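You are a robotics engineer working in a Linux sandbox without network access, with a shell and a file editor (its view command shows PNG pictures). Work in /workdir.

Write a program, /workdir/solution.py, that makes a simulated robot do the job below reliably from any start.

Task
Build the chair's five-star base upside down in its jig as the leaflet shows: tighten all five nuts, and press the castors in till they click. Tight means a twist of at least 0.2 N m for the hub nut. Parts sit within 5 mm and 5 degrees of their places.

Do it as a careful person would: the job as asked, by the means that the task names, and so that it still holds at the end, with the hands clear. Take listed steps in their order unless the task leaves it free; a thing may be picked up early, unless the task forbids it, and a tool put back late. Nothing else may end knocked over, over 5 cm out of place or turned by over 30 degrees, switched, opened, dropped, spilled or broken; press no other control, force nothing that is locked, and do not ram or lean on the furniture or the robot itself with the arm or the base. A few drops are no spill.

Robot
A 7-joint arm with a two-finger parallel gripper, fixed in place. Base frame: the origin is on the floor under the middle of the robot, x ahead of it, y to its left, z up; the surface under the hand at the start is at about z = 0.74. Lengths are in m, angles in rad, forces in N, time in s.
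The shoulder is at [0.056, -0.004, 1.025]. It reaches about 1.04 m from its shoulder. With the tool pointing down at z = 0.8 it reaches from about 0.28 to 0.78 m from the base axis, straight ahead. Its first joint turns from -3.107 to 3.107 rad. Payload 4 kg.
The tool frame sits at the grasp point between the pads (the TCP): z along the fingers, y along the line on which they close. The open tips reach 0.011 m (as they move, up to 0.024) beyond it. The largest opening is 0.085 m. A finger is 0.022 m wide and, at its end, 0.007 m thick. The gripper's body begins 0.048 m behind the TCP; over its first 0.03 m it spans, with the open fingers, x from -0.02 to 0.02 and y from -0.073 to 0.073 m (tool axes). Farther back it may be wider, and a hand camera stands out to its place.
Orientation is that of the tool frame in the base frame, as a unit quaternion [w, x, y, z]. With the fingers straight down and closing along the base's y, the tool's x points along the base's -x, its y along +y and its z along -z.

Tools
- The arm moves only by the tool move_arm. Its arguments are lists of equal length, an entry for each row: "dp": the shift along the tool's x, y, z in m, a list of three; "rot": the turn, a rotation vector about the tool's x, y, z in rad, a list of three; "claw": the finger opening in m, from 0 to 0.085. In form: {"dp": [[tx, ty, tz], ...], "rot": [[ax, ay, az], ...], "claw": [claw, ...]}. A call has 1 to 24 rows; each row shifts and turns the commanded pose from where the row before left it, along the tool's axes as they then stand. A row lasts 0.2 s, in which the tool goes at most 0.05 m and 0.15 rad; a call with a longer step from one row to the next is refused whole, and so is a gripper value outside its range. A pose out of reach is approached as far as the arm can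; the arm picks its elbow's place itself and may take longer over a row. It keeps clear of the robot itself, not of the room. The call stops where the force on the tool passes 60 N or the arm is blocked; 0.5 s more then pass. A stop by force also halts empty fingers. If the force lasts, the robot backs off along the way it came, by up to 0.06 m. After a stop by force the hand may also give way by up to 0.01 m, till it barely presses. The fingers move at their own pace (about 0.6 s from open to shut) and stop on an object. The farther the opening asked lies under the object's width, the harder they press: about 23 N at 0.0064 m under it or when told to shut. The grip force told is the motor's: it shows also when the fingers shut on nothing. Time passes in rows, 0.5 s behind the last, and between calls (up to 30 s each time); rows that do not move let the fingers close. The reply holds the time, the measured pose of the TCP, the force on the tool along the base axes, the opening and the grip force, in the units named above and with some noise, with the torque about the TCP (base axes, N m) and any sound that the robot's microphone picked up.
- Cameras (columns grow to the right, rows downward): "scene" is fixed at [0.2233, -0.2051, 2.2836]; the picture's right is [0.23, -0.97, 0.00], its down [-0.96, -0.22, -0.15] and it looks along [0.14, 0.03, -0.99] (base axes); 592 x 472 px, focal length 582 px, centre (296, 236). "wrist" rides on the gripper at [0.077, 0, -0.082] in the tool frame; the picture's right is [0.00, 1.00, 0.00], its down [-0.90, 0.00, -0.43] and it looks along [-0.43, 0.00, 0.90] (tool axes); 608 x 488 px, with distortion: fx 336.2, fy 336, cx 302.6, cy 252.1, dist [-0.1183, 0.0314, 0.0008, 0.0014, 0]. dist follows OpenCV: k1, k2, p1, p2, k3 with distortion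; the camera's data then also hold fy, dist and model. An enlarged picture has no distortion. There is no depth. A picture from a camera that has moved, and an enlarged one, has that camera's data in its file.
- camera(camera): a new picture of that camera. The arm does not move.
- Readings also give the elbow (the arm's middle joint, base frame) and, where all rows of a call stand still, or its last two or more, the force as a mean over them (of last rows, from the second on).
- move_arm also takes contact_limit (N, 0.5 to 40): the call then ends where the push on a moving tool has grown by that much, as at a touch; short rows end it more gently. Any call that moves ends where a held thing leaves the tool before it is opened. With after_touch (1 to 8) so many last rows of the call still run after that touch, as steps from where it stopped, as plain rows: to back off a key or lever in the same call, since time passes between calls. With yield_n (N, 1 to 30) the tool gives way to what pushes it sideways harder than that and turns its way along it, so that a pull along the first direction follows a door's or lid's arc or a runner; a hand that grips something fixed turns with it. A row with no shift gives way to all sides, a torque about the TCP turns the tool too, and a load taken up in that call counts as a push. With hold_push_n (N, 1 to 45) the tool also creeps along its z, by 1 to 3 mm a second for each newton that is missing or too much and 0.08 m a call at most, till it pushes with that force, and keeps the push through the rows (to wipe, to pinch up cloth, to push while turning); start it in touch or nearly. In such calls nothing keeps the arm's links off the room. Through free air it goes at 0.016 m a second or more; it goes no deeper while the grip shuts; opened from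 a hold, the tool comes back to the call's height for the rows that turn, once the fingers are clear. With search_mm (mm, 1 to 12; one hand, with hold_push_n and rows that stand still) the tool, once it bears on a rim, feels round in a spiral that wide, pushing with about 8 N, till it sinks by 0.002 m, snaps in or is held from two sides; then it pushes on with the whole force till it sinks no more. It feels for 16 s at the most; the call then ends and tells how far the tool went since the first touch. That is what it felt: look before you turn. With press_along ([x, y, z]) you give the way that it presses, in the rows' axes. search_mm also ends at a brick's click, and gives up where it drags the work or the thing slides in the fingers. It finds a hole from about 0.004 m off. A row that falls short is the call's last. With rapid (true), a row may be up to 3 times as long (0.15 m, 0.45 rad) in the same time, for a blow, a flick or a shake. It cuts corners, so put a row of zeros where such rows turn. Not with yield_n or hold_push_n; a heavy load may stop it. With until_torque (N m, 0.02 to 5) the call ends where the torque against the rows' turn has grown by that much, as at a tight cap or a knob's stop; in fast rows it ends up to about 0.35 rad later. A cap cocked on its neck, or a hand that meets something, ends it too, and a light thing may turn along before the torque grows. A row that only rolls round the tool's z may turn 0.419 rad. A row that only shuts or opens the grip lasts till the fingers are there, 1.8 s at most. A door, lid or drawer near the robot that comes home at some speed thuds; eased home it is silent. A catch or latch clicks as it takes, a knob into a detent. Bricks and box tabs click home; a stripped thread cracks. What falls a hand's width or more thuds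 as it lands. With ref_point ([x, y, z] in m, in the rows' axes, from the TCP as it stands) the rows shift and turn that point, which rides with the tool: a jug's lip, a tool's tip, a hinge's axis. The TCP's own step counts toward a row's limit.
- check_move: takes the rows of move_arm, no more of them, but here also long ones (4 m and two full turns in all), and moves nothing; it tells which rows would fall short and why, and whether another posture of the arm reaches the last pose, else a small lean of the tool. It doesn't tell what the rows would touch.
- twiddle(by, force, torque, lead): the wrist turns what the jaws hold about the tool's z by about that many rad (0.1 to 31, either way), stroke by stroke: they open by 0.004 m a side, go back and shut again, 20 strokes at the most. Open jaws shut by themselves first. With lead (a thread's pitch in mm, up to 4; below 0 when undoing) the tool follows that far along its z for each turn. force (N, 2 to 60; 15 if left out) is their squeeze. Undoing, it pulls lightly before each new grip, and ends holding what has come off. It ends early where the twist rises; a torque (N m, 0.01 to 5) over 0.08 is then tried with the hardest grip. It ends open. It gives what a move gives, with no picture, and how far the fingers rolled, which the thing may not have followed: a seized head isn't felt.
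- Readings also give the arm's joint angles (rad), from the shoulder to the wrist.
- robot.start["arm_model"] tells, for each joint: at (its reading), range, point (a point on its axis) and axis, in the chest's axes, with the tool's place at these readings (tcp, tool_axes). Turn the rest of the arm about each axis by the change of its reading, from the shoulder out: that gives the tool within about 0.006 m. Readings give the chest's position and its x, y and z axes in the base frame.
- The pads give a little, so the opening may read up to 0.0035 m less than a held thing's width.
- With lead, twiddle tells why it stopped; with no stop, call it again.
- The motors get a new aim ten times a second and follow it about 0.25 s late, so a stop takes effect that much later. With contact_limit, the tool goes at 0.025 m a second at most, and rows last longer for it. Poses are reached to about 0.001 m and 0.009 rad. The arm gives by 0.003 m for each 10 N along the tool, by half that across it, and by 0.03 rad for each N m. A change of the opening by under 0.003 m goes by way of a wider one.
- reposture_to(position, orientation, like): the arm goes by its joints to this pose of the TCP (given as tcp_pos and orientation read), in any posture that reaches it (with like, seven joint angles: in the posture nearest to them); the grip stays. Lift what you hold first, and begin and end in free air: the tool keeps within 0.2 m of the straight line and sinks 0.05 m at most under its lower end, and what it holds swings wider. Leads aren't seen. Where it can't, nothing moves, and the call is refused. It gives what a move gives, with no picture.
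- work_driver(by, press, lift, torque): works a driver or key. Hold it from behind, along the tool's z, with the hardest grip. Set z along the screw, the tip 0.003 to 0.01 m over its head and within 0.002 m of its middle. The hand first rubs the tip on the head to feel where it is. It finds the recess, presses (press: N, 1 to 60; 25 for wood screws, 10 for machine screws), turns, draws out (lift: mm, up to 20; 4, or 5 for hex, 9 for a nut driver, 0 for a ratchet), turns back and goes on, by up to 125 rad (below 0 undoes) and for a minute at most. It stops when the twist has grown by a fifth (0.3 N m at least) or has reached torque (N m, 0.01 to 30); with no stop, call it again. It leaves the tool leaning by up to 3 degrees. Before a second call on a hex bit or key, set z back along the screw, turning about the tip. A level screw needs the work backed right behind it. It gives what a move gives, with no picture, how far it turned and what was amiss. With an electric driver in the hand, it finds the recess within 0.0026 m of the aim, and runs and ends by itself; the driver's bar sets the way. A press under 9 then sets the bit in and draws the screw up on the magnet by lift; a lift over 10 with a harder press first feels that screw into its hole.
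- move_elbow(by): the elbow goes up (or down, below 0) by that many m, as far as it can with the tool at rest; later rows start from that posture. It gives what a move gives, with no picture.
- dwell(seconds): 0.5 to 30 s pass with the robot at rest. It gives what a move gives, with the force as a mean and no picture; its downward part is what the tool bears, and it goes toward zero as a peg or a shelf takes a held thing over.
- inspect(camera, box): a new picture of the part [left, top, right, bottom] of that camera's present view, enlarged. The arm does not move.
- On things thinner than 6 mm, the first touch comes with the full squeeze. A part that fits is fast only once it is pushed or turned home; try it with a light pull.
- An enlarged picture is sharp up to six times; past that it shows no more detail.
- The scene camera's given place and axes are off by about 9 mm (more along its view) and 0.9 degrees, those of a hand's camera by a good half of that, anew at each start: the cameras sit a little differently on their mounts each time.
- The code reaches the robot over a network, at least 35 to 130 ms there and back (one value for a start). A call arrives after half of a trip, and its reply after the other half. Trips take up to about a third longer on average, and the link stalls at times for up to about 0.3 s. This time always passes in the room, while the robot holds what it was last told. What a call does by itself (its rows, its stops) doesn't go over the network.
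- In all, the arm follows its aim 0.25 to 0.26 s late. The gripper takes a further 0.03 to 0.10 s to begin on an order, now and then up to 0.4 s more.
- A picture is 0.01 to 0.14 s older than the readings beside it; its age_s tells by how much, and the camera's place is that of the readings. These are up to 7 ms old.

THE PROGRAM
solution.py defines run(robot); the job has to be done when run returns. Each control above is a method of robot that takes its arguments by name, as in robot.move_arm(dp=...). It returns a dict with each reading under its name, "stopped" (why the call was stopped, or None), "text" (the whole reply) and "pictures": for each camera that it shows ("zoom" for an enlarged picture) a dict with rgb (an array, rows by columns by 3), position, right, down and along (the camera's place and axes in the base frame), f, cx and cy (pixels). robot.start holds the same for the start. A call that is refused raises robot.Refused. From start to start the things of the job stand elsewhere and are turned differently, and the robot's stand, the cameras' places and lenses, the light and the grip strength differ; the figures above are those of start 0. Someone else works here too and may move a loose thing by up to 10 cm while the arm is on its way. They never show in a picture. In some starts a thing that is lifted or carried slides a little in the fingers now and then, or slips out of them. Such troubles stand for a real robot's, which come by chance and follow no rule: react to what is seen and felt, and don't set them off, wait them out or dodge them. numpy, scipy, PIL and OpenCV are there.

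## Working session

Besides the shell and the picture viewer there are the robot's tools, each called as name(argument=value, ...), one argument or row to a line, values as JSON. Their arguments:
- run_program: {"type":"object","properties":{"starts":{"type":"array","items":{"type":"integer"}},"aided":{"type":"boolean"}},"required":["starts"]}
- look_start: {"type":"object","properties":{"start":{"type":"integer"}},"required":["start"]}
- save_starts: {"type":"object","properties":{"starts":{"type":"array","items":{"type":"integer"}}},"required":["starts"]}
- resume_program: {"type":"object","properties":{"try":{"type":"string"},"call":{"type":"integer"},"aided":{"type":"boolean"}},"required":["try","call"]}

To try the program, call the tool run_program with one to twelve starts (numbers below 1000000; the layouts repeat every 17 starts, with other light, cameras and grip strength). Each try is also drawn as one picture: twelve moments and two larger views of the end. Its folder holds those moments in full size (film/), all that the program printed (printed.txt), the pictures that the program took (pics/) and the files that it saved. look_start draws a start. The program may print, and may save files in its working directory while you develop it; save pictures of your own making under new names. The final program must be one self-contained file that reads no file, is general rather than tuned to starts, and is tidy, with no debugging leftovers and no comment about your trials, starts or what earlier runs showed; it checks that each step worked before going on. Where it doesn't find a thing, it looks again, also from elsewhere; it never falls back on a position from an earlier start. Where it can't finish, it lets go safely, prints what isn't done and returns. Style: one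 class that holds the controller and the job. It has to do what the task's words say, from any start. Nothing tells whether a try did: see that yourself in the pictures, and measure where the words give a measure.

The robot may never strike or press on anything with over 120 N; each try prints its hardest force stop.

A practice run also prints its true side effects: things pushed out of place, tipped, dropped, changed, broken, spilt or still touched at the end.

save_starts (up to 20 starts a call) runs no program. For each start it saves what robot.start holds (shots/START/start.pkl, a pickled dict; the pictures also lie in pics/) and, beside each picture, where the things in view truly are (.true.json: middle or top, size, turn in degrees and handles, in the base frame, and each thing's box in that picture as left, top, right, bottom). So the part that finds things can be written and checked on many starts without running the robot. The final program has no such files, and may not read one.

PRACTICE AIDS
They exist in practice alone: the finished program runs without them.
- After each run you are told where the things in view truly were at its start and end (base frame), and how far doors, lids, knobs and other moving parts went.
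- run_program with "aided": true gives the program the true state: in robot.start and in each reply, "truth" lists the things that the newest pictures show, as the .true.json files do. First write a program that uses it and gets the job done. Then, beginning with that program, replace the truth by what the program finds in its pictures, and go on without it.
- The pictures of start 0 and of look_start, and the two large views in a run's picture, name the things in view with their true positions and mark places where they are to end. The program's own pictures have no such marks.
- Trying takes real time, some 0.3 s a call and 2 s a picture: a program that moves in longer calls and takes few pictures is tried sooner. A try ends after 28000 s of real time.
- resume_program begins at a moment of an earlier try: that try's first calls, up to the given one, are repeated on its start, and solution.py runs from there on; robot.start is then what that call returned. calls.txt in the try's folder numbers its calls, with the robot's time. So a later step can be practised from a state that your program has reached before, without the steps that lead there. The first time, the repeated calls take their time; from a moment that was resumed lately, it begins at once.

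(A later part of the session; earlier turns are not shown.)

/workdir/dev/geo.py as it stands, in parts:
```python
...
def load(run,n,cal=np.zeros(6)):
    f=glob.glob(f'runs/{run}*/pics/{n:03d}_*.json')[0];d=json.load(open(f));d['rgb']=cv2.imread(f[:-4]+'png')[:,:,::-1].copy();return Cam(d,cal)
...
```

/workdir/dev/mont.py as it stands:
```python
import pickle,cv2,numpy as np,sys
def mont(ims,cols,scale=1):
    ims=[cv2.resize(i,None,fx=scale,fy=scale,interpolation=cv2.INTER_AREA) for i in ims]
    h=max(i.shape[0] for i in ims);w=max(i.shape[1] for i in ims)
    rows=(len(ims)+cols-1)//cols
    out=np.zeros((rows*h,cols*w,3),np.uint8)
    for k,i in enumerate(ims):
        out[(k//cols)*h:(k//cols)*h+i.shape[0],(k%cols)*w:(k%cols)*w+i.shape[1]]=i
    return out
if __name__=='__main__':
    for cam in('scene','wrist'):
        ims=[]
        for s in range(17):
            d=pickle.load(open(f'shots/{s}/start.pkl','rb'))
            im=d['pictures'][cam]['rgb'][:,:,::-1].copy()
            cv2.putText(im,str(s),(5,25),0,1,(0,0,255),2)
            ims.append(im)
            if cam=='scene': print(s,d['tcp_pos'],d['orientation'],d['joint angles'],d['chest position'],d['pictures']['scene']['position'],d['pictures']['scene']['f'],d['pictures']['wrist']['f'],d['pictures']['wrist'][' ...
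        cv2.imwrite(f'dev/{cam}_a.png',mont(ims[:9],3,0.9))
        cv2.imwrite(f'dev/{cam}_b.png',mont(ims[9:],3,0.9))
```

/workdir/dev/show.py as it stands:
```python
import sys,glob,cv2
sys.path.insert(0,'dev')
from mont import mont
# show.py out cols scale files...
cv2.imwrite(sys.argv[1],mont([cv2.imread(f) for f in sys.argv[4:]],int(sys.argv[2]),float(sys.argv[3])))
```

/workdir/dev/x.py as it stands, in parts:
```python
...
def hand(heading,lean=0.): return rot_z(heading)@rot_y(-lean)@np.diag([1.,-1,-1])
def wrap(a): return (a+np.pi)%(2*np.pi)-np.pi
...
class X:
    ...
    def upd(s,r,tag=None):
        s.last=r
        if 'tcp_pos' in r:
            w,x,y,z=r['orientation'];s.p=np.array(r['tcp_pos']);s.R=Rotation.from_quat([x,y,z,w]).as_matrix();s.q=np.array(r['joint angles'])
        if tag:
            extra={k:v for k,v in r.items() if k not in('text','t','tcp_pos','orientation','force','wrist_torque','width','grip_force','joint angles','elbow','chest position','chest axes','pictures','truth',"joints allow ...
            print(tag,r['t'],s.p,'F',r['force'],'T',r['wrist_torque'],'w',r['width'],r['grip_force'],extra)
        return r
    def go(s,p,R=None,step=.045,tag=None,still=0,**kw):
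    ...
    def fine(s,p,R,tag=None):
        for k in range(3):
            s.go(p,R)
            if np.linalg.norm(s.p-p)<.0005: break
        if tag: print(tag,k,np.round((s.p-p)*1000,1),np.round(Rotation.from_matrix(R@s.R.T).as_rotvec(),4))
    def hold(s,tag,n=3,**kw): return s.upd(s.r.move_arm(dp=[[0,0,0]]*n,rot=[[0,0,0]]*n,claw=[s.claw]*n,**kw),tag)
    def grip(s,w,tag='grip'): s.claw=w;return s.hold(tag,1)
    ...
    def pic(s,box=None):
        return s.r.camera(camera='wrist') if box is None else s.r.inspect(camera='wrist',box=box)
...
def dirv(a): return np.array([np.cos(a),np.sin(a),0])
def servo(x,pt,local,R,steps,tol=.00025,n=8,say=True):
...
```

```bash
cd /workdir; grep -n camera runs/009_start0/calls.txt | tail -12; cp dev/x.py solution.py; cat >> solution.py <<'E'
def run(robot):
    x=X(robot);x.claw=.045
    x.upd(x.r.move_arm(dp=[[0,0,0]],rot=[[0,0,0]],claw=[.045]))
    n=np.array([.40158,.02615,.74]);R=hand(0.);g=n+Z*.0265
    x.go(x.p+Z*.03);x.go(g+Z*.10,R);x.go(g+Z*.05,R);x.pic();x.go(g+Z*.01,R);x.fine(g,R,'at');x.pic();x.grip(0);x.hold('held');x.pic();loc=x.R.T@(n-x.p);loc[1]=0;print(loc)
    x.go(g+Z*.1,R);x.pic();x.pic([227,170,377,290])
    stud=np.array([.5756,-.14955,.811])+dirv(np.pi*.6-.028)*.066
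    x.go(stud+Z*.04-R@loc,R);x.pic();x.go(stud+Z*.015-R@loc,R);x.pic()
    servo(x,stud,loc,R,(.008,.004,.002),tol=.0005,n=3);x.pic()
    for k in range(10):
        x.go(x.p-Z*.001);r=x.hold('in',3);print(np.round(x.p+x.R@loc-stud,4))
        if r['mean force'][2]>3: break
    x.pic()
    for k in range(3):
        r=x.upd(x.r.twiddle(by=31,lead=1.25,torque=.3),'tw');print(r['text']);x.pic()
E
```

```text
44:44 59.0 s camera
48:48 73.3 s camera
61:61 83.8 s camera
137:137 182.1 s camera
140:140 184.7 s camera
142:142 186.3 s camera
147:147 201.6 s camera
153:153 206.0 s camera
156:156 209.3 s camera
167:167 221.9 s camera
169:169 223.3 s camera
171:171 223.6 s camera
```

resume_program(
  try="009_start0",
  call=141,
)

```text
start 0: the program ran to its end; ended at 399 s after 51 calls; force stops 0; side effects: none; picture: runs/013_start0/film.png
truly, at the start (base frame, m): base hub middle [0.717, -0.482, 0.769], turned -51.0 degrees; clamp plate middle [0.473, -0.608, 0.751], turned -92.0 degrees; chair leg middle [0.397, 0.238, 0.759], turned 87.0 degrees; chair leg middle [0.457, 0.294, 0.759], turned 92.0 degrees; chair leg middle [0.522, 0.296, 0.759], turned 93.0 degrees; chair leg middle [0.597, 0.274, 0.759], turned 92.0 degrees; chair leg middle [0.738, 0.19, 0.759], turned 117.0 degrees; hub nut middle [0.282, -0.036, 0.747], turned -74.0 degrees; twin castor middle [0.33, -0.367, 0.791], turned -5.0 degrees; hub nut middle [0.431, 0.09, 0.747], turned -83.0 degrees; twin castor middle [0.33, -0.445, 0.791], turned 0.0 degrees; hub nut middle [0.292, 0.078, 0.747], turned -107.0 degrees; twin castor middle [0.33, -0.523, 0.791], turned 5.0 degrees; hub nut middle [0.401, 0.026, 0.747], turned -83.0 degrees; twin castor middle [0.33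, -0.607, 0.791], turned -5.0 degrees; hub nut middle [0.346, 0.09, 0.747], turned -101.0 degrees
truly, at the end (base frame, m): base hub middle [0.572, -0.157, 0.781], turned -20.0 degrees; clamp plate middle [0.473, -0.608, 0.751], turned -92.0 degrees; chair leg middle [0.525, 0.01, 0.779], turned 108.0 degrees; chair leg middle [0.457, 0.294, 0.759], turned 92.0 degrees; chair leg middle [0.522, 0.296, 0.759], turned 93.0 degrees; chair leg middle [0.597, 0.274, 0.759], turned 92.0 degrees; chair leg middle [0.738, 0.19, 0.759], turned 117.0 degrees; hub nut middle [0.282, -0.036, 0.747], turned -74.0 degrees; twin castor middle [0.33, -0.367, 0.791], turned -5.0 degrees; hub nut middle [0.431, 0.09, 0.747], turned -83.0 degrees; twin castor middle [0.33, -0.445, 0.791], turned 0.0 degrees; twin castor middle [0.33, -0.523, 0.791], turned 5.0 degrees; hub nut middle [0.557, -0.086, 0.805], turned -82.0 degrees; twin castor middle [0.33, -0.607, 0.791], turned -5.0 degrees; twin castor middle [0.33, -0.685, 0.791], turned 0.0 degrees; leaflet middle [0.95, -0.116, 0.873], turned -89.0 degrees
-0.01, 0.01, 0.0] w 0.0255 22.9 {'mean force': [-0.11, 0.1, 0.07]}
[-0.0001 -0.0003 -0.0051]
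in 221.7 [ 0.5571 -0.0867  0.8304] F [-0.3, 1.0, -1.0] T [-0.06, -0.02, -0.03] w 0.0255 23.2 {'mean force': [0.12, 0.11, -0.75]}
[-0.0002 -0.0005 -0.0064]
in 223.8 [ 0.5571 -0.0867  0.8304] F [-0.5, 0.4, 3.0] T [-0.06, 0.02, 0.04] w 0.0255 23.0 {'mean force': [-0.55, 0.33, 2.54]}
[-0.0002 -0.0004 -0.0064]
in 225.9 [ 0.557  -0.0867  0.8304] F [-1.3, 0.5, 5.1] T [-0.04, 0.0, -0.05] w 0.0255 22.7 {'mean force': [-1.08, 0.25, 4.6]}
[-0.0003 -0.0005 -0.0064]
tw 288.0 [ 0.5563 -0.086   0.8269] F [-0.5, 0.3, -0.7] T [-0.02, -0.01, 0.0] w 0.0382 0.0 {'mean force': [0.22, -0.45, -0.18], 'fingers rolled': 16.406, 'strokes': 6}
t: 288.0
tcp_pos: [0.5563, -0.086, 0.8269]
orientation: [0.004, 0.343, 0.939, -0.002]
force: [-0.5, 0.3, -0.7]
mean force: [0.22, -0.45, -0.18]
wrist_torque: [-0.02, -0.01, 0.0]
width: 0.0382
grip_force: 0.0
joint angles: [0.408, 0.902, 1.028, 1.641, -0.848, 1.098, -2.983]
elbow: [0.3685, 0.1245, 1.2815]
chest position: [-0.0, 0.0001, 1.0247]
chest axes: [[1.0, 0.0, 0.0], [0.0, 1.0, 0.0], [0.0, 0.0, 1.0]]
fingers rolled: 16.406
strokes: 6
tw 359.0 [ 0.5557 -0.0865  0.8236] F [-0.4, -0.3, 0.4] T [0.0, -0.01, -0.05] w 0.0382 0.0 {'mean force': [-0.36, 0.0, -0.05], 'fingers rolled': 15.533, 'strokes': 6}
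t: 359.0
tcp_pos: [0.5557, -0.0865, 0.8236]
orientation: [-0.003, 0.262, 0.965, 0.001]
force: [-0.4, -0.3, 0.4]
mean force: [-0.36, 0.0, -0.05]
wrist_torque: [0.0, -0.01, -0.05]
width: 0.0382
grip_force: 0.0
joint angles: [0.363, 0.876, 0.944, 1.63, -0.792, 1.066, -2.852]
elbow: [0.3645, 0.1073, 1.292]
chest position: [-0.0, 0.0001, 1.0247]
chest axes: [[1.0, 0.0, 0.0], [0.0, 1.0, 0.0], [0.0, 0.0, 1.0]]
fingers rolled: 15.533
strokes: 6
tw 398.3 [ 0.5566 -0.0869  0.8223] F [-0.4, 0.0, 1.0] T [-0.01, -0.06, 0.0] w 0.0382 0.1 {'stopped': 'the twist at the wrist rose to the torque asked for', 'mean force': [-0.18, -0.16, -0.08], 'fingers rolled': 5.603, 'strokes': 4}
t: 398.3
tcp_pos: [0.5566, -0.0869, 0.8223]
orientation: [-0.001, -0.435, 0.9, 0.002]
force: [-0.4, 0.0, 1.0]
mean force: [-0.18, -0.16, -0.08]
wrist_torque: [-0.01, -0.06, 0.0]
width: 0.0382
grip_force: 0.1
joint angles: [0.178, 0.763, 0.585, 1.621, -0.504, 0.916, -1.646]
elbow: [0.35, 0.0422, 1.328]
chest position: [-0.0, 0.0001, 1.0247]
chest axes: [[1.0, 0.0, 0.0], [0.0, 1.0, 0.0], [0.0, 0.0, 1.0]]
fingers rolled: 5.603
strokes: 4
stopped: the twist at the wrist rose to the torque asked for
```

```bash
cd /workdir; head -c 2600 runs/013_start0/printed.txt; python3 dev/show.py dev/v.png 4 .7 $(ls runs/013_start0/pics/*.png)
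```

```text
at 2 [ 0.5  0.8 -0.3] [ 0.006 -0.006  0.006]
grip 196.4 [0.4021 0.0272 0.7657] F [-0.7, -0.6, -0.8] T [0.0, -0.01, -0.04] w 0.0255 22.5 {'mean force': [-0.24, -0.02, 0.13]}
held 197.7 [0.4021 0.0272 0.7658] F [-0.1, -0.8, -0.9] T [-0.02, 0.01, 0.04] w 0.0255 22.6 {'mean force': [-0.19, 0.08, -0.11]}
[-0.00041289  0.          0.02580771]
servo [[-0.1, 0.9, -0.6], [1.4, 0.3, 1.2], [-0.2, -0.2, -0.7]]
in 207.1 [ 0.557  -0.0867  0.8371] F [-0.2, -0.5, 0.8] T [0.02, -0.01, 0.04] w 0.0255 23.1 {'mean force': [0.09, -0.1, -0.35]}
[-0.0003 -0.0004  0.0003]
in 209.2 [ 0.557  -0.0867  0.8371] F [1.1, -0.2, 0.1] T [0.01, 0.03, 0.0] w 0.0255 22.9 {'mean force': [-0.08, -0.3, -0.33]}
[-0.0003 -0.0004  0.0003]
in 211.2 [ 0.5571 -0.0868  0.8361] F [-0.3, -0.1, 0.1] T [0.0, -0.02, 0.01] w 0.0255 22.9 {'mean force': [0.25, -0.08, -0.13]}
[-0.0002 -0.0005 -0.0007]
in 213.3 [ 0.5572 -0.0864  0.8349] F [0.4, -0.9, 0.0] T [0.01, -0.06, 0.02] w 0.0255 22.8 {'mean force': [1.32, -0.27, 0.05]}
[-0.     -0.0001 -0.0019]
in 215.4 [ 0.5572 -0.0869  0.8339] F [0.8, 0.1, 0.2] T [0.02, 0.01, -0.01] w 0.0255 22.6 {'mean force': [0.4, -0.27, 0.09]}
[-0.0001 -0.0006 -0.0029]
in 217.6 [ 0.5575 -0.0867  0.8328] F [0.3, -1.0, -0.9] T [0.01, -0.01, -0.01] w 0.0255 22.8 {'mean force': [-0.23, 0.05, -0.1]}
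[ 0.0002 -0.0004 -0.004 ]
in 219.7 [ 0.5572 -0.0866  0.8317] F [-0.4, 0.4, -0.4] T [-0.01, 0.01, 0.0] w 0.0255 22.9 {'mean force': [-0.11, 0.1, 0.07]}
[-0.0001 -0.0003 -0.0051]
in 221.7 [ 0.5571 -0.0867  0.8304] F [-0.3, 1.0, -1.0] T [-0.06, -0.02, -0.03] w 0.0255 23.2 {'mean force': [0.12, 0.11, -0.75]}
[-0.0002 -0.0005 -0.0064]
in 223.8 [ 0.5571 -0.0867  0.8304] F [-0.5, 0.4, 3.0] T [-0.06, 0.02, 0.04] w 0.0255 23.0 {'mean force': [-0.55, 0.33, 2.54]}
[-0.0002 -0.0004 -0.0064]
in 225.9 [ 0.557  -0.0867  0.8304] F [-1.3, 0.5, 5.1] T [-0.04, 0.0, -0.05] w 0.0255 22.7 {'mean force': [-1.08, 0.25, 4.6]}
[-0.0003 -0.0005 -0.0064]
tw 288.0 [ 0.5563 -0.086   0.8269] F [-0.5, 0.3, -0.7] T [-0.02, -0.01, 0.0] w 0.0382 0.0 {'mean force': [0.22, -0.45, -0.18], 'fingers rolled': 16.406, 'strokes': 6}
t: 288.0
tcp_pos: [0.5563, -0.086, 0.8269]
orientation: [0.004, 0.343, 0.939, -0.002]
force: [-0.5, 0.3, -0.7]
mean force: [0.22, -0.45, -0.18]
wrist_torque: [-0.02, -0.01, 0.0]
width: 0.0382
grip_force: 0.0
joint angles: [0.408, 0.902, 1.028, 1.641, -0.848, 1.098, -2.983]
elbow: [0.3685, 0.1245, 1.2815]
chest position: [-0.0, 0.0001, 1.0247]
chest axes: [[1.0, 0.0, 0.0], [0.0, 1.0, 0.0], [0.0, 0.0, 1.0]]
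fingers rolled: 16.406
strokes: 6
tw 359.0 [ 0.5557 -0.0865  0.8236] F [-0.4, -0.3, 0.4] T [0.0, -0.
```

View /workdir/dev/v.png

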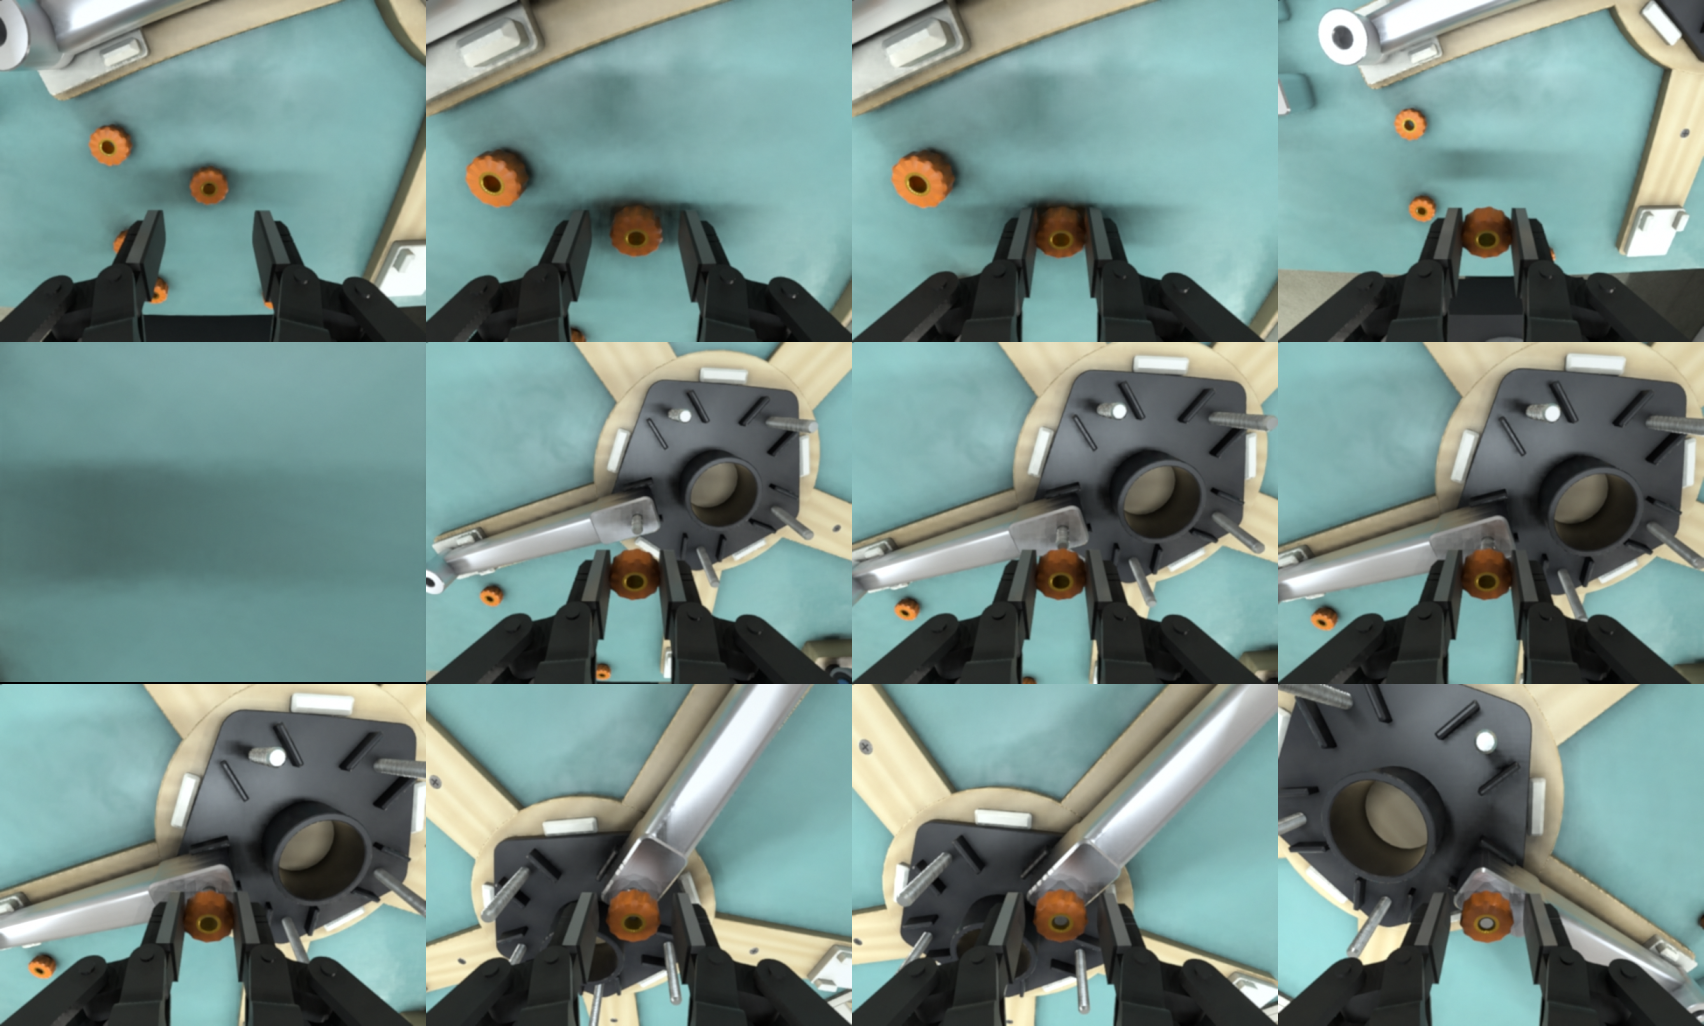

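```bash
cd /workdir; tail -3 runs/013_start0/calls.txt; cp dev/x.py solution.py; cat >> solution.py <<'E'
def run(robot):
    x=X(robot);x.claw=.038
    x.upd(x.r.move_arm(dp=[[0,0,0]],rot=[[0,0,0]],claw=[.038]));x.grip(0);x.hold('h')
    q0=x.q[6]
    def step(a):
        r=x.upd(x.r.move_arm(dp=[[0,0,0]],rot=[[0,0,a]],claw=[0]));h=r.get('heard')
        T=[x.hold(None,1)['wrist_torque'][2] for k in range(3)]
        print(round(x.q[6]-q0,3),round(np.mean(T),3),x.last['width'],h,x.last.get('heard'))
    for k in range(22): step(.03)
    x.pic([227,260,377,380])
    for k in range(10): step(-.04)
E
```

```text
190 359.1 s camera
191 398.3 s twiddle
192 398.4 s camera
```

resume_program(
  try="013_start0",
  call=191,
)

```text
start 0: the program ran to its end; ended at 510 s after 132 calls; force stops 0; side effects: star nut3 is still touched; picture: runs/014_start0/film.png
truly, at the start (base frame, m): base hub middle [0.717, -0.482, 0.769], turned -51.0 degrees; clamp plate middle [0.473, -0.608, 0.751], turned -92.0 degrees; chair leg middle [0.397, 0.238, 0.759], turned 87.0 degrees; chair leg middle [0.457, 0.294, 0.759], turned 92.0 degrees; chair leg middle [0.522, 0.296, 0.759], turned 93.0 degrees; chair leg middle [0.597, 0.274, 0.759], turned 92.0 degrees; chair leg middle [0.738, 0.19, 0.759], turned 117.0 degrees; hub nut middle [0.282, -0.036, 0.747], turned -74.0 degrees; twin castor middle [0.33, -0.367, 0.791], turned -5.0 degrees; hub nut middle [0.431, 0.09, 0.747], turned -83.0 degrees; twin castor middle [0.33, -0.445, 0.791], turned 0.0 degrees; hub nut middle [0.292, 0.078, 0.747], turned -107.0 degrees; twin castor middle [0.33, -0.523, 0.791], turned 5.0 degrees; hub nut middle [0.401, 0.026, 0.747], turned -83.0 degrees; twin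 castor middle [0.33, -0.607, 0.791], turned -5.0 degrees; hub nut middle [0.346, 0.09, 0.747], turned -101.0 degrees
truly, at the end (base frame, m): base hub middle [0.573, -0.157, 0.781], turned -18.0 degrees; clamp plate middle [0.473, -0.608, 0.751], turned -92.0 degrees; chair leg middle [0.524, 0.01, 0.779], turned 108.0 degrees; chair leg middle [0.457, 0.294, 0.759], turned 92.0 degrees; chair leg middle [0.522, 0.296, 0.759], turned 93.0 degrees; chair leg middle [0.597, 0.274, 0.759], turned 92.0 degrees; chair leg middle [0.738, 0.19, 0.759], turned 117.0 degrees; hub nut middle [0.282, -0.036, 0.747], turned -74.0 degrees; twin castor middle [0.33, -0.367, 0.791], turned -5.0 degrees; hub nut middle [0.431, 0.09, 0.747], turned -83.0 degrees; twin castor middle [0.33, -0.445, 0.791], turned 0.0 degrees; twin castor middle [0.33, -0.523, 0.791], turned 5.0 degrees; hub nut middle [0.556, -0.087, 0.805], turned -73.0 degrees; twin castor middle [0.33, -0.607, 0.791], turned -5.0 degrees; hub nut middle [0.346, 0.09, 0.747], turned -101.0 degrees; twin castor middle [0.33, -0.685, 0.791], turned 0.0 degrees
grip 400.2 [ 0.5565 -0.087   0.8222] F [0.3, -1.2, 0.1] T [0.0, -0.01, 0.01] w 0.025 22.7 {'mean force': [0.02, -0.12, 0.15]}
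h 401.5 [ 0.5565 -0.087   0.8222] F [0.3, -0.4, -0.6] T [0.01, 0.01, -0.02] w 0.025 23.6 {'mean force': [0.02, 0.13, 0.11]}
-0.024 0.253 0.025 None None
-0.045 0.33 0.025 None None
-0.073 0.253 0.0255 None None
-0.098 0.16 0.0255 None None
-0.126 0.163 0.0255 None None
-0.15 0.193 0.0261 None None
-0.181 0.053 0.0261 None None
-0.195 0.137 0.0261 None None
-0.225 0.097 0.0261 None None
-0.255 0.103 0.0261 None None
-0.277 0.093 0.0255 None None
-0.297 0.09 0.0255 None None
-0.326 0.097 0.0255 None None
-0.354 0.003 0.0255 None None
-0.379 0.033 0.0253 None None
-0.4 0.077 0.0253 None None
-0.42 0.2 0.025 None None
-0.441 0.223 0.0252 None None
-0.473 0.237 0.0252 None None
-0.501 0.253 0.0258 None None
-0.52 0.243 0.0258 None None
-0.541 0.21 0.0258 None None
-0.523 -0.057 0.0258 None None
-0.483 0.047 0.0258 None None
-0.455 -0.087 0.0251 None None
-0.431 -0.183 0.0251 None None
-0.389 -0.2 0.0251 None None
-0.365 -0.25 0.0251 None None
-0.324 -0.147 0.0251 None None
-0.293 -0.227 0.0251 None None
-0.26 -0.21 0.0251 None None
-0.225 -0.127 0.0253 None None
```

```bash
cd /workdir; cp dev/x.py solution.py; cat >> solution.py <<'E'
def rows(x,poses):
    p,R=x.p,x.R;dp=[];rot=[]
    for q,Q in poses:
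        dp.append((R.T@(q-p)).tolist());rot.append(Rotation.from_matrix(R.T@Q).as_rotvec().tolist());p,R=q,Q
    return dict(dp=dp,rot=rot,claw=[x.claw]*len(dp))
def cyl(x,p,h,lean=0):
    a0=np.arctan2(x.p[1],x.p[0]-.06);r0=np.hypot(x.p[1],x.p[0]-.06);a1=np.arctan2(p[1],p[0]-.06);r1=np.hypot(p[1],p[0]-.06)
    h0=np.arctan2(x.R[1,0],x.R[0,0]);rel0=wrap(h0-a0-x.q[6])+x.q[6];rel1=h-a1
    n=int(max(np.linalg.norm(p-x.p)/.035,abs(rel1+a1-rel0-a0)/.14))+1;out=[]
    for u in np.arange(1,n+1)/n:
        a=a0+u*(a1-a0);r=r0+u*(r1-r0);out.append((np.array([.06,0,x.p[2]+u*(p[2]-x.p[2])])+r*dirv(a),hand(a+rel0+u*(rel1-rel0))))
    k=max(1,int(np.ceil(len(out)/20)));c=x.r.check_move(**rows(x,out[::-1][::k][::-1]));print('check',{k:v for k,v in c.items() if k!='text'})
    for i in range(0,n,24):
        r=x.upd(x.r.move_arm(**rows(x,out[i:i+24])))
    print(' rel',round(rel0,2),round(rel1,2),'q',x.q,'err',np.round((x.p-p)*1e3,1),r['stopped'],r["joints allow a turn about the tool's z of"] if "joints allow a turn about the tool's z of" in r else None,r['t'])
def bounce(x,p,R,amp,gain=1,n=5):
    errs=[]
    for k in range(n):
        a=np.arctan2(p[1],p[0]-.06);off=dirv(a+np.pi/2)*amp[0]+Z*amp[1]
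        g=x.p+(p-x.p)*gain
        x.upd(x.r.move_arm(**rows(x,[(g+off,R),(g+off,R),(g+off*.5,R),(g,R)])));errs.append(np.round((x.p-p)*1e3,1).tolist())
    print('  bounce',amp,errs,np.round(Rotation.from_matrix(R@x.R.T).as_rotvec(),3))
    errs=[]
    for k in range(3): x.go(x.p-Z*.004,step=.002);errs.append(np.round((x.p-p)*1e3,1).tolist())
    print('     down',errs);x.go(p+[.004,-.003,.01])
def run(robot):
    x=X(robot);x.claw=.03;print(x.q)
    for p,h in(([.43,-.15,.9],0),([.53,0,.9],-1.26),([.69,-.065,.9],-2.51),([.69,-.234,.9],2.51),([.53,-.29,.9],1.26),([.7,0,.9],3.1),([.7,0,.9],3.4),([.33,-.6,.9],-3.14)):
        p=np.array(p);cyl(x,p,h)
        if abs(h)<3:
            for amp in((.003,.006),(.005,.01)): bounce(x,p,hand(h),amp)
E
```

```text
(no output)
```

run_program(
  starts=[0],
)

```text
start 0: the program ran to its end; ended at 157 s after 108 calls; force stops 0; side effects: none; picture: runs/015_start0/film.png
truly, at the start (base frame, m): base hub middle [0.717, -0.482, 0.769], turned -51.0 degrees; clamp plate middle [0.473, -0.608, 0.751], turned -92.0 degrees; chair leg middle [0.397, 0.238, 0.759], turned 87.0 degrees; chair leg middle [0.457, 0.294, 0.759], turned 92.0 degrees; chair leg middle [0.522, 0.296, 0.759], turned 93.0 degrees; chair leg middle [0.597, 0.274, 0.759], turned 92.0 degrees; chair leg middle [0.738, 0.19, 0.759], turned 117.0 degrees; hub nut middle [0.282, -0.036, 0.747], turned -74.0 degrees; twin castor middle [0.33, -0.367, 0.791], turned -5.0 degrees; hub nut middle [0.431, 0.09, 0.747], turned -83.0 degrees; twin castor middle [0.33, -0.445, 0.791], turned 0.0 degrees; hub nut middle [0.292, 0.078, 0.747], turned -107.0 degrees; twin castor middle [0.33, -0.523, 0.791], turned 5.0 degrees; hub nut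 middle [0.401, 0.026, 0.747], turned -83.0 degrees; twin castor middle [0.33, -0.607, 0.791], turned -5.0 degrees; hub nut middle [0.346, 0.09, 0.747], turned -101.0 degrees
truly, at the end (base frame, m): base hub middle [0.717, -0.482, 0.769], turned -51.0 degrees; clamp plate middle [0.473, -0.608, 0.751], turned -92.0 degrees; chair leg middle [0.397, 0.238, 0.759], turned 87.0 degrees; chair leg middle [0.457, 0.294, 0.759], turned 92.0 degrees; chair leg middle [0.522, 0.296, 0.759], turned 93.0 degrees; chair leg middle [0.597, 0.274, 0.759], turned 92.0 degrees; chair leg middle [0.738, 0.19, 0.759], turned 117.0 degrees; hub nut middle [0.282, -0.036, 0.747], turned -74.0 degrees; twin castor middle [0.33, -0.367, 0.791], turned -5.0 degrees; hub nut middle [0.431, 0.09, 0.747], turned -83.0 degrees; twin castor middle [0.33, -0.445, 0.791], turned 0.0 degrees; hub nut middle [0.292, 0.078, 0.747], turned -107.0 degrees; twin castor middle [0.33, -0.523, 0.791], turned 5.0 degrees; hub nut middle [0.401, 0.026, 0.747], turned -83.0 degrees; twin castor middle [0.33, -0.607, 0.791], turned -5.0 degrees; hub nut middle [0.346, 0.09, 0.747], turned -101.0 degrees
.6, -0.1], [-0.1, 0.3, 0.5]] [ 0.002 -0.001 -0.003]
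     down [[-0.4, -0.0, -3.3], [0.0, -0.1, -8.1], [1.4, -0.7, -11.9]]
check {'stopped': None, 'every row is in reach': '', 'pictures': {}}
 rel -1.25 -2.41 q [-1.060e-01  9.010e-01 -3.000e-03  9.220e-01 -2.000e-03  1.325e+00
 -2.405e+00] err [-1.   0.8 -1.7] None [0.873, -5.934] 58.0
  bounce (0.003, 0.006) [[0.4, 0.0, -0.5], [0.3, -0.6, 1.1], [-0.9, 0.6, -0.8], [0.4, -0.9, 0.7], [-0.4, -0.3, -0.5]] [ 0.001  0.003 -0.001]
     down [[0.7, 0.1, -3.6], [-0.3, 1.1, -7.3], [0.1, 1.1, -12.6]]
  bounce (0.005, 0.01) [[1.5, 0.4, 0.5], [-0.8, -0.5, -0.5], [-0.1, 0.1, -0.3], [0.0, -0.2, 0.6], [0.7, 1.1, -0.3]] [-0.002 -0.001  0.001]
     down [[0.0, 0.6, -3.7], [-0.2, 1.5, -7.6], [0.3, 0.9, -10.8]]
check {'stopped': None, 'every row is in reach': '', 'pictures': {}}
 rel -2.4 2.87 q [-0.565  1.129 -0.855  0.641  0.749  1.56   2.604] err [-1.5  0.2 -0.4] None [5.934, -0.524] 90.1
  bounce (0.003, 0.006) [[0.3, -0.6, -0.3], [-0.2, -0.1, 0.1], [1.0, 0.5, 1.0], [-0.9, -0.2, -0.7], [1.3, -0.3, 0.2]] [ 0.006 -0.002 -0.003]
     down [[0.6, 0.2, -3.7], [0.6, 0.2, -8.2], [-0.4, -0.1, -11.4]]
  bounce (0.005, 0.01) [[1.9, -0.2, 0.4], [0.0, 1.6, -0.2], [0.3, -0.2, 1.1], [-0.9, -0.1, -1.1], [0.6, 0.7, 0.8]] [-0.005  0.004 -0.001]
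     down [[1.0, -0.7, -3.4], [0.1, -0.5, -6.7], [0.6, -0.5, -10.3]]
check {'stopped': None, 'every row is in reach': '', 'pictures': {}}
 rel 2.87 1.81 q [-0.911  0.806 -0.695  1.309  0.517  1.208  1.447] err [-0.8 -1.4  0.2] None [5.585, -1.92] 116.8
  bounce (0.003, 0.006) [[1.5, -0.3, 0.6], [0.4, 0.4, -0.3], [-0.7, -0.3, -0.7], [-0.6, 0.4, 0.7], [1.1, -1.2, -0.3]] [-0.003  0.008  0.   ]
     down [[1.5, 0.5, -4.9], [1.6, -0.2, -7.4], [0.5, -0.7, -12.0]]
  bounce (0.005, 0.01) [[0.6, -0.5, -0.5], [-1.1, 0.0, 0.4], [0.9, -0.6, 0.8], [0.3, 0.8, -1.2], [-0.1, -1.7, -0.2]] [-0.    -0.003 -0.001]
     down [[0.0, -0.5, -3.6], [-0.7, -0.8, -7.6], [0.5, -0.2, -12.0]]
check {'stopped': None, 'every row is in reach': '', 'pictures': {}}
 rel 1.82 3.1 q [-0.307  1.086 -0.983  0.862  0.836  1.506  2.717] err [-0.8 -1.6 -0.6] None [6.283, -0.349] 144.3
check {'stopped': None, 'every row is in reach': '', 'pictures': {}}
 rel 3.1 3.4 q [-0.316  1.098 -1.03   0.853  0.862  1.518  3.019] err [1.  1.2 1.8] None [6.283, 0.0] 145.7
check {'stopped': None, 'every row is in reach': '', 'pictures': {}}
 rel 3.4 -1.99 q [-1.115  0.962  0.106  0.789 -0.094  1.393 -1.95 ] err [-0.4  2.4 -0.5] None [1.222, -5.411] 156.5
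```

```bash
cd /workdir; head -16 runs/015_start0/printed.txt
```

```text
[-0.848  0.265  0.     1.511  0.     1.365 -2.293]
check {'stopped': None, 'every row is in reach': '', 'pictures': {}}
 rel -2.3 0.39 q [-0.873  0.487 -0.684  1.869  0.384  0.923  0.014] err [-0.6  0.6  0.5] None [4.538, -3.84] 5.3
  bounce (0.003, 0.006) [[0.3, -0.2, 0.6], [0.3, -0.8, -0.4], [-0.4, 0.6, 0.7], [0.0, -1.2, -0.1], [-0.3, 1.1, -0.3]] [-0.002  0.006  0.006]
     down [[-0.2, 0.9, -4.5], [-0.2, 1.8, -8.5], [-0.6, 1.1, -12.4]]
  bounce (0.005, 0.01) [[0.8, 0.3, -0.1], [-0.1, -0.3, -0.2], [-0.2, -0.5, 0.3], [-0.7, -0.2, 0.3], [1.0, 0.9, -0.2]] [-0.004  0.004 -0.002]
     down [[1.0, 0.6, -3.5], [0.9, 0.5, -8.6], [1.1, 0.3, -11.0]]
check {'stopped': None, 'every row is in reach': '', 'pictures': {}}
 rel 0.39 -1.26 q [-0.213  0.56  -0.325  1.639  0.208  0.981 -1.44 ] err [-0.1  0.6 -2.5] None [2.793, -5.236] 31.7
  bounce (0.003, 0.006) [[-1.4, 0.0, 1.6], [0.7, -0.1, -0.2], [0.9, -0.4, 0.8], [-0.4, 0.1, 0.2], [0.0, 0.3, 0.2]] [-0.001  0.006 -0.003]
     down [[-1.1, 0.2, -4.4], [-0.4, 0.5, -7.8], [0.0, 0.3, -11.2]]
  bounce (0.005, 0.01) [[0.2, 0.2, -1.5], [-0.2, 0.2, -0.4], [0.8, 0.9, 0.4], [-0.6, -0.6, -0.1], [-0.1, 0.3, 0.5]] [ 0.002 -0.001 -0.003]
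     down [[-0.4, -0.0, -3.3], [0.0, -0.1, -8.1], [1.4, -0.7, -11.9]]
check {'stopped': None, 'every row is in reach': '', 'pictures': {}}
 rel -1.25 -2.41 q [-1.060e-01  9.010e-01 -3.000e-03  9.220e-01 -2.000e-03  1.325e+00
 -2.405e+00] err [-1.   0.8 -1.7] None [0.873, -5.934] 58.0
```

```bash
cd /workdir; python3 - <<'E'
import pickle,sys,cv2
sys.path.insert(0,'dev')
from mont import mont
S=pickle.load(open('runs/004_start0/shots.pkl','rb'))
cv2.imwrite('dev/v.png',mont([S[i]['rgb'][:,:,::-1] for i in (25,26,27,28,29,7,8,9,10,11,15,30)],4,.75))
E
cat dev/dims1.py | head -60
```

```text
from geo import *
S=pickle.load(open('runs/004_start0/shots.pkl','rb'));cal=np.load('dev/cal0.npy')
C=lambda t:[Cam(d,cal) for d in S if d['tag']==t]
def plate(x,c):
    W=lambda e:xf(e,Rz(x['yaw']),[x['x'],x['y'],0])
    top=W(pent(x['ap'],x['rc'],x['zt']));bot=W(pent(x['ap'],x['rc'],x['z0']))
    ho=W(five(circle([x['rs'],0,x['zt']],x['rh'],10)));ci=W(circle([0,0,x['zc']],x['ri']));co=W(circle([0,0,x['zc']],x['ro']));cb=W(circle([0,0,x['z0']],x['ri']))
    return stack([(top,facing(top,c)<0),(bot,facing(bot,c)>.1),(ho,facing(ho,c)>0),(ci,True),(co,True),(cb,facing(cb,c)<-.1)])
fitdims(plate,dict(x=.4812,y=-.6078,yaw=np.radians(178),ap=.077,rc=.012,zt=.744,z0=.74,rs=.066,rh=.0047,zc=.762,ri=.025,ro=.0285),C('plate'),ws=(5,4,3,2,2),draw='dev/v1.png',cols=2,sc=.8)
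def hub(x,c):
    R=Rz(x['yaw']);t=np.array([x['x'],x['y'],0]);W=lambda e:xf(e,R,t)
    top=W(pent(x['ap'],x['rc'],x['zt']));bot=W(pent(x['ap'],x['rc'],x['z0']))
    st=W(five(circle([x['rs'],0,x['zs']],x['rtop'],10)));ci=W(circle([0,0,x['zc']],x['ri']));co=W(circle([0,0,x['zc']],x['ro']));cb=W(circle([0,0,x['z0']],x['ri']))
    sd=cat([cylsides(R@Rz(k*2*np.pi/5)@[x['rs'],0,0]+t,x['rstud'],.75,.79,c) for k in range(5)])
    return stack([(top,facing(top,c)<0),(bot,facing(bot,c)>.1),(st,True),(sd,True),(ci,True),(co,True),(cb,facing(cb,c)<-.1)])
fitdims(hub,dict(x=.7235,y=-.4815,yaw=np.radians(3),ap=.077,rc=.012,zt=.745,z0=.74,rs=.066,rtop=.003,rstud=.004,zs=.799,zc=.772,ri=.025,ro=.029),C('hub'),ws=(8,5,4,3,2,2),draw='dev/v2.png',sc=.8)
def rrect(x0,x1,h,z,n=8):
    return cat([line([x0+.004,-h,z],[x1-.004,-h,z],n),line([x1,-h+.004,z],[x1,h-.004,z],n),line([x1-.004,h,z],[x0+.004,h,z],n),line([x0,h-.004,z],[x0,-h+.004,z],n)])
def leg(x,c):
    R=Rz(x['yaw']);t=np.array([x['x'],x['y'],0]);W=lambda e:xf(e,R,t)
    return stack([(W(circle([0,0,x['zr']],x['rh'],16)),True),(W(rrect(x['x0'],x['x1'],x['h'],x['zr'])),True),(W(circle([x['L'],0,x['zb']],x['rb'],24)),True),(W(circle([x['L'],0,x['zb']],x['rsock'],16)),True)])
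fitdims(leg,dict(x=.3935,y=.1355,yaw=np.radians(87),zr=.766,rh=.0045,x0=-.014,x1=.035,h=.0145,L=.205,zb=.778,rb=.0145,rsock=.006),C('leg'),ws=(8,5,4,3,2,2),draw='dev/v3.png',sc=.8)
```

View /workdir/dev/v.png

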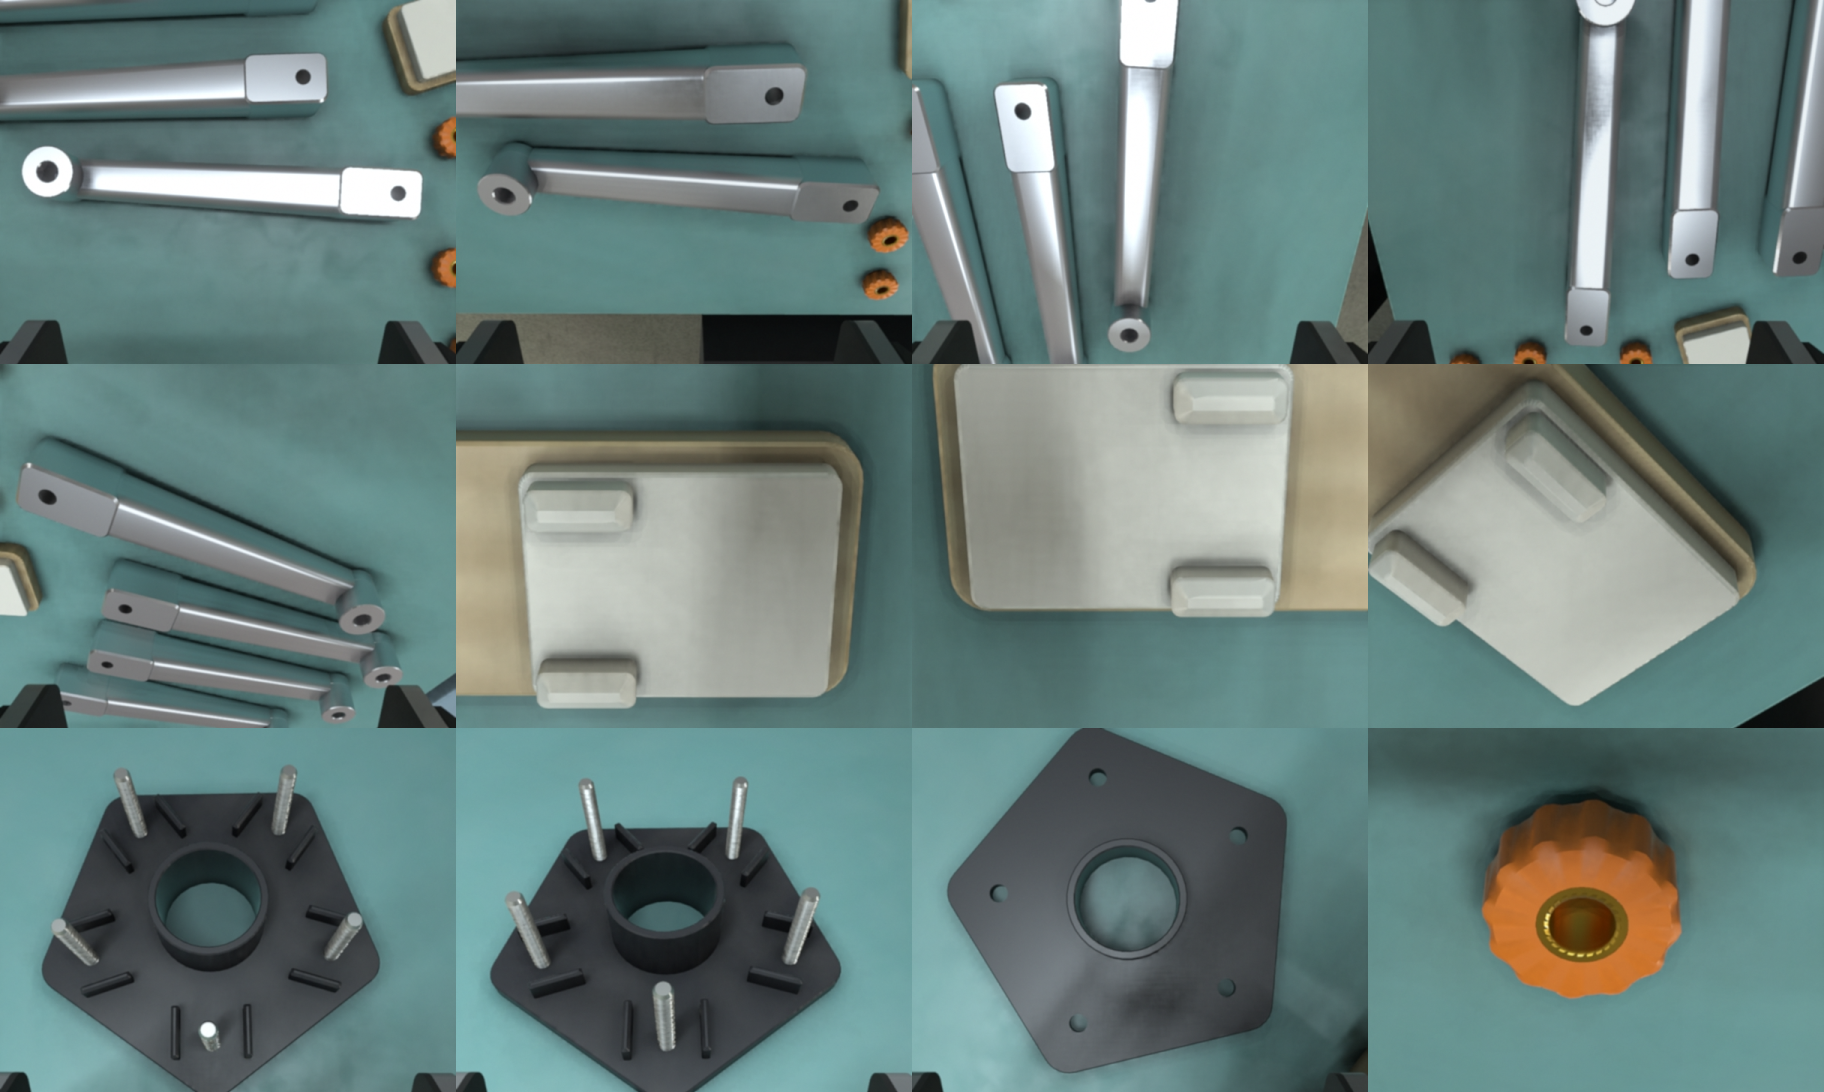

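```bash
cd /workdir; python3 - <<'E'
import pickle,sys,cv2,numpy as np
def uv(rgb):
    g=cv2.GaussianBlur(rgb.astype(np.float32),(0,0),1.5)+8;return np.log(g[...,0]/g[...,1]),np.log(g[...,2]/g[...,1]),g[...,1]-8
def st(rgb):
    u,v,g=uv(rgb[:300]);m=(u<-.18)&(v<.1)&(g>50);w=(v<-.2)&(u>0)&(u<.3)&(g>110);n=(abs(u)<.12)&(abs(v)<.12)&(g>150)&(g<245);d=(abs(u)<.2)&(v>-.05)&(g<75)
    f=lambda m:(np.round([np.median(u[m]),np.median(v[m])],2).tolist(),int(np.median(g[m]))) if m.sum()>100 else None
    return 'table',f(m),np.round(np.percentile(u[m],[5,95]),2).tolist() if m.any() else 0,'wood',f(w),'white',f(n),'dark',f(d)
S=pickle.load(open('runs/004_start0/shots.pkl','rb'))
for d in S[::4]: print(d['tag'],*st(d['rgb']))
for s in range(17):
    d=pickle.load(open(f'shots/{s}/start.pkl','rb'));im=d['pictures']['wrist']['rgb'];print(s,*st(im),round(float(np.median(abs(cv2.Laplacian(im[...,1].astype(np.float32),cv2.CV_32F)))),1),d['pictures']['wrist']['f'])
print(d['pictures']['wrist'].keys(),d.keys())
E
```

```text
jig table ([-0.3199999928474426, -0.0], 161) [-0.36, -0.29] wood ([0.07000000029802322, -0.20999999344348907], 181) white ([-0.029999999329447746, -0.05000000074505806], 212) dark None
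jig table ([-0.3199999928474426, -0.009999999776482582], 157) [-0.34, -0.28] wood ([0.07000000029802322, -0.20999999344348907], 182) white ([-0.029999999329447746, -0.05000000074505806], 206) dark None
pad table ([-0.3100000023841858, -0.019999999552965164], 91) [-0.33, -0.28] wood ([0.05999999865889549, -0.20000000298023224], 155) white ([-0.019999999552965164, -0.03999999910593033], 186) dark None
hub table ([-0.3499999940395355, 0.0], 156) [-0.37, -0.29] wood None white ([-0.05000000074505806, -0.009999999776482582], 156) dark ([-0.05999999865889549, 0.05000000074505806], 55)
plate table ([-0.3499999940395355, -0.0], 141) [-0.37, -0.3] wood None white None dark ([-0.05000000074505806, 0.05000000074505806], 54)
castor table ([-0.30000001192092896, -0.009999999776482582], 160) [-0.33, -0.26] wood ([0.05999999865889549, -0.20999999344348907], 155) white None dark ([-0.09000000357627869, 0.0], 39)
castor table ([-0.28999999165534973, -0.009999999776482582], 138) [-0.31, -0.25] wood ([0.07000000029802322, -0.20000000298023224], 126) white ([-0.05000000074505806, 0.019999999552965164], 193) dark ([-0.05999999865889549, 0.05000000074505806], 48)
leg table ([-0.28999999165534973, -0.009999999776482582], 108) [-0.32, -0.2] wood None white ([-0.03999999910593033, 0.029999999329447746], 217) dark ([-0.17000000178813934, 0.009999999776482582], 71)
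0 table ([-0.2800000011920929, -0.009999999776482582], 186) [-0.34, -0.23] wood ([0.05999999865889549, -0.20999999344348907], 154) white ([-0.019999999552965164, -0.05000000074505806], 197) dark ([-0.05999999865889549, 0.019999999552965164], 56) 3.0 336.2
1 table ([-0.20999999344348907, -0.09000000357627869], 152) [-0.23, -0.18] wood ([0.15000000596046448, -0.27000001072883606], 175) white ([0.05000000074505806, -0.09000000357627869], 208) dark ([0.07000000029802322, -0.03999999910593033], 36) 3.0 336.2
2 table ([-0.25999999046325684, -0.029999999329447746], 124) [-0.29, -0.2] wood ([0.11999999731779099, -0.2199999988079071], 144) white ([0.029999999329447746, -0.05999999865889549], 186) dark ([0.009999999776482582, 0.03999999910593033], 32) 2.0 336.2
3 table ([-0.27000001072883606, 0.019999999552965164], 174) [-0.32, -0.2] wood ([0.18000000715255737, -0.2800000011920929], 148) white ([-0.03999999910593033, 0.019999999552965164], 207) dark ([-0.03999999910593033, 0.03999999910593033], 63) 3.0 336.2
4 table ([-0.23000000417232513, 0.009999999776482582], 180) [-0.26, -0.18] wood ([0.25, -0.27000001072883606], 158) white ([-0.03999999910593033, 0.019999999552965164], 193) dark ([0.019999999552965164, 0.029999999329447746], 53) 3.0 336.2
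5 table ([-0.23999999463558197, -0.019999999552965164], 167) [-0.27, -0.19] wood ([0.11999999731779099, -0.20999999344348907], 190) white ([0.029999999329447746, -0.05000000074505806], 202) dark None 3.0 336.2
6 table ([-0.25, 0.019999999552965164], 141) [-0.31, -0.21] wood ([0.23999999463558197, -0.3100000023841858], 121) white ([0.0, -0.009999999776482582], 199) dark ([-0.019999999552965164, 0.07999999821186066], 44) 3.0 336.2
7 table ([-0.25999999046325684, 0.03999999910593033], 124) [-0.3, -0.21] wood None white ([0.009999999776482582, 0.029999999329447746], 181) dark ([-0.03999999910593033, 0.05999999865889549], 70) 3.0 336.2
8 table ([-0.25, -0.029999999329447746], 152) [-0.3, -0.2] wood ([0.10000000149011612, -0.2199999988079071], 188) white ([0.0, -0.009999999776482582], 210) dark ([0.019999999552965164, 0.009999999776482582], 63) 3.0 336.2
9 table ([-0.25999999046325684, -0.019999999552965164], 131) [-0.3, -0.21] wood ([0.10000000149011612, -0.2199999988079071], 169) white ([0.0, 0.0], 201) dark ([-0.019999999552965164, 0.009999999776482582], 68) 3.0 336.2
10 table ([-0.23000000417232513, -0.03999999910593033], 174) [-0.28, -0.19] wood ([0.11999999731779099, -0.2199999988079071], 207) white ([0.019999999552965164, -0.07000000029802322], 211) dark ([0.019999999552965164, 0.019999999552965164], 50) 3.0 336.2
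11 table ([-0.23999999463558197, -0.029999999329447746], 115) [-0.27, -0.19] wood ([0.12999999523162842, -0.2199999988079071], 161) white ([0.03999999910593033, -0.05999999865889549], 173) dark ([0.029999999329447746, 0.019999999552965164], 33) 2.0 336.2
12 table ([-0.25999999046325684, -0.0], 158) [-0.31, -0.2] wood ([0.10999999940395355, -0.20999999344348907], 163) white ([0.019999999552965164, -0.029999999329447746], 197) dark ([-0.0, 0.05000000074505806], 49) 3.0 336.2
13 table ([-0.20999999344348907, -0.05999999865889549], 146) [-0.24, -0.18] wood ([0.14000000059604645, -0.25], 189) white ([0.019999999552965164, -0.009999999776482582], 172) dark ([-0.17000000178813934, 0.05000000074505806], 65) 3.0 336.2
14 table ([-0.1899999976158142, -0.07999999821186066], 161) [-0.21, -0.18] wood ([0.17000000178813934, -0.2800000011920929], 191) white ([-0.03999999910593033, 0.019999999552965164], 164) dark ([-0.09000000357627869, 0.029999999329447746], 64) 3.0 336.2
15 table ([-0.27000001072883606, 0.009999999776482582], 124) [-0.32, -0.22] wood ([0.10000000149011612, -0.20000000298023224], 146) white ([0.0, -0.019999999552965164], 181) dark ([-0.05000000074505806, 0.03999999910593033], 70) 3.0 336.2
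16 table ([-0.20000000298023224, -0.10000000149011612], 178) [-0.23, -0.18] wood ([0.07000000029802322, -0.25999999046325684], 233) white ([-0.10000000149011612, -0.09000000357627869], 199) dark ([0.05999999865889549, -0.03999999910593033], 57) 3.0 336.2
dict_keys(['position', 'right', 'down', 'along', 'f', 'cx', 'cy', 'fy', 'dist', 'model', 'age_s', 'rgb']) dict_keys(['stopped', 'text', 't', 'tcp_pos', 'orientation', 'force', 'wrist_torque', 'width', 'grip_force', 'joint angles', 'elbow', 'chest position', 'chest axes', 'pictures', 'arm_model'])
```

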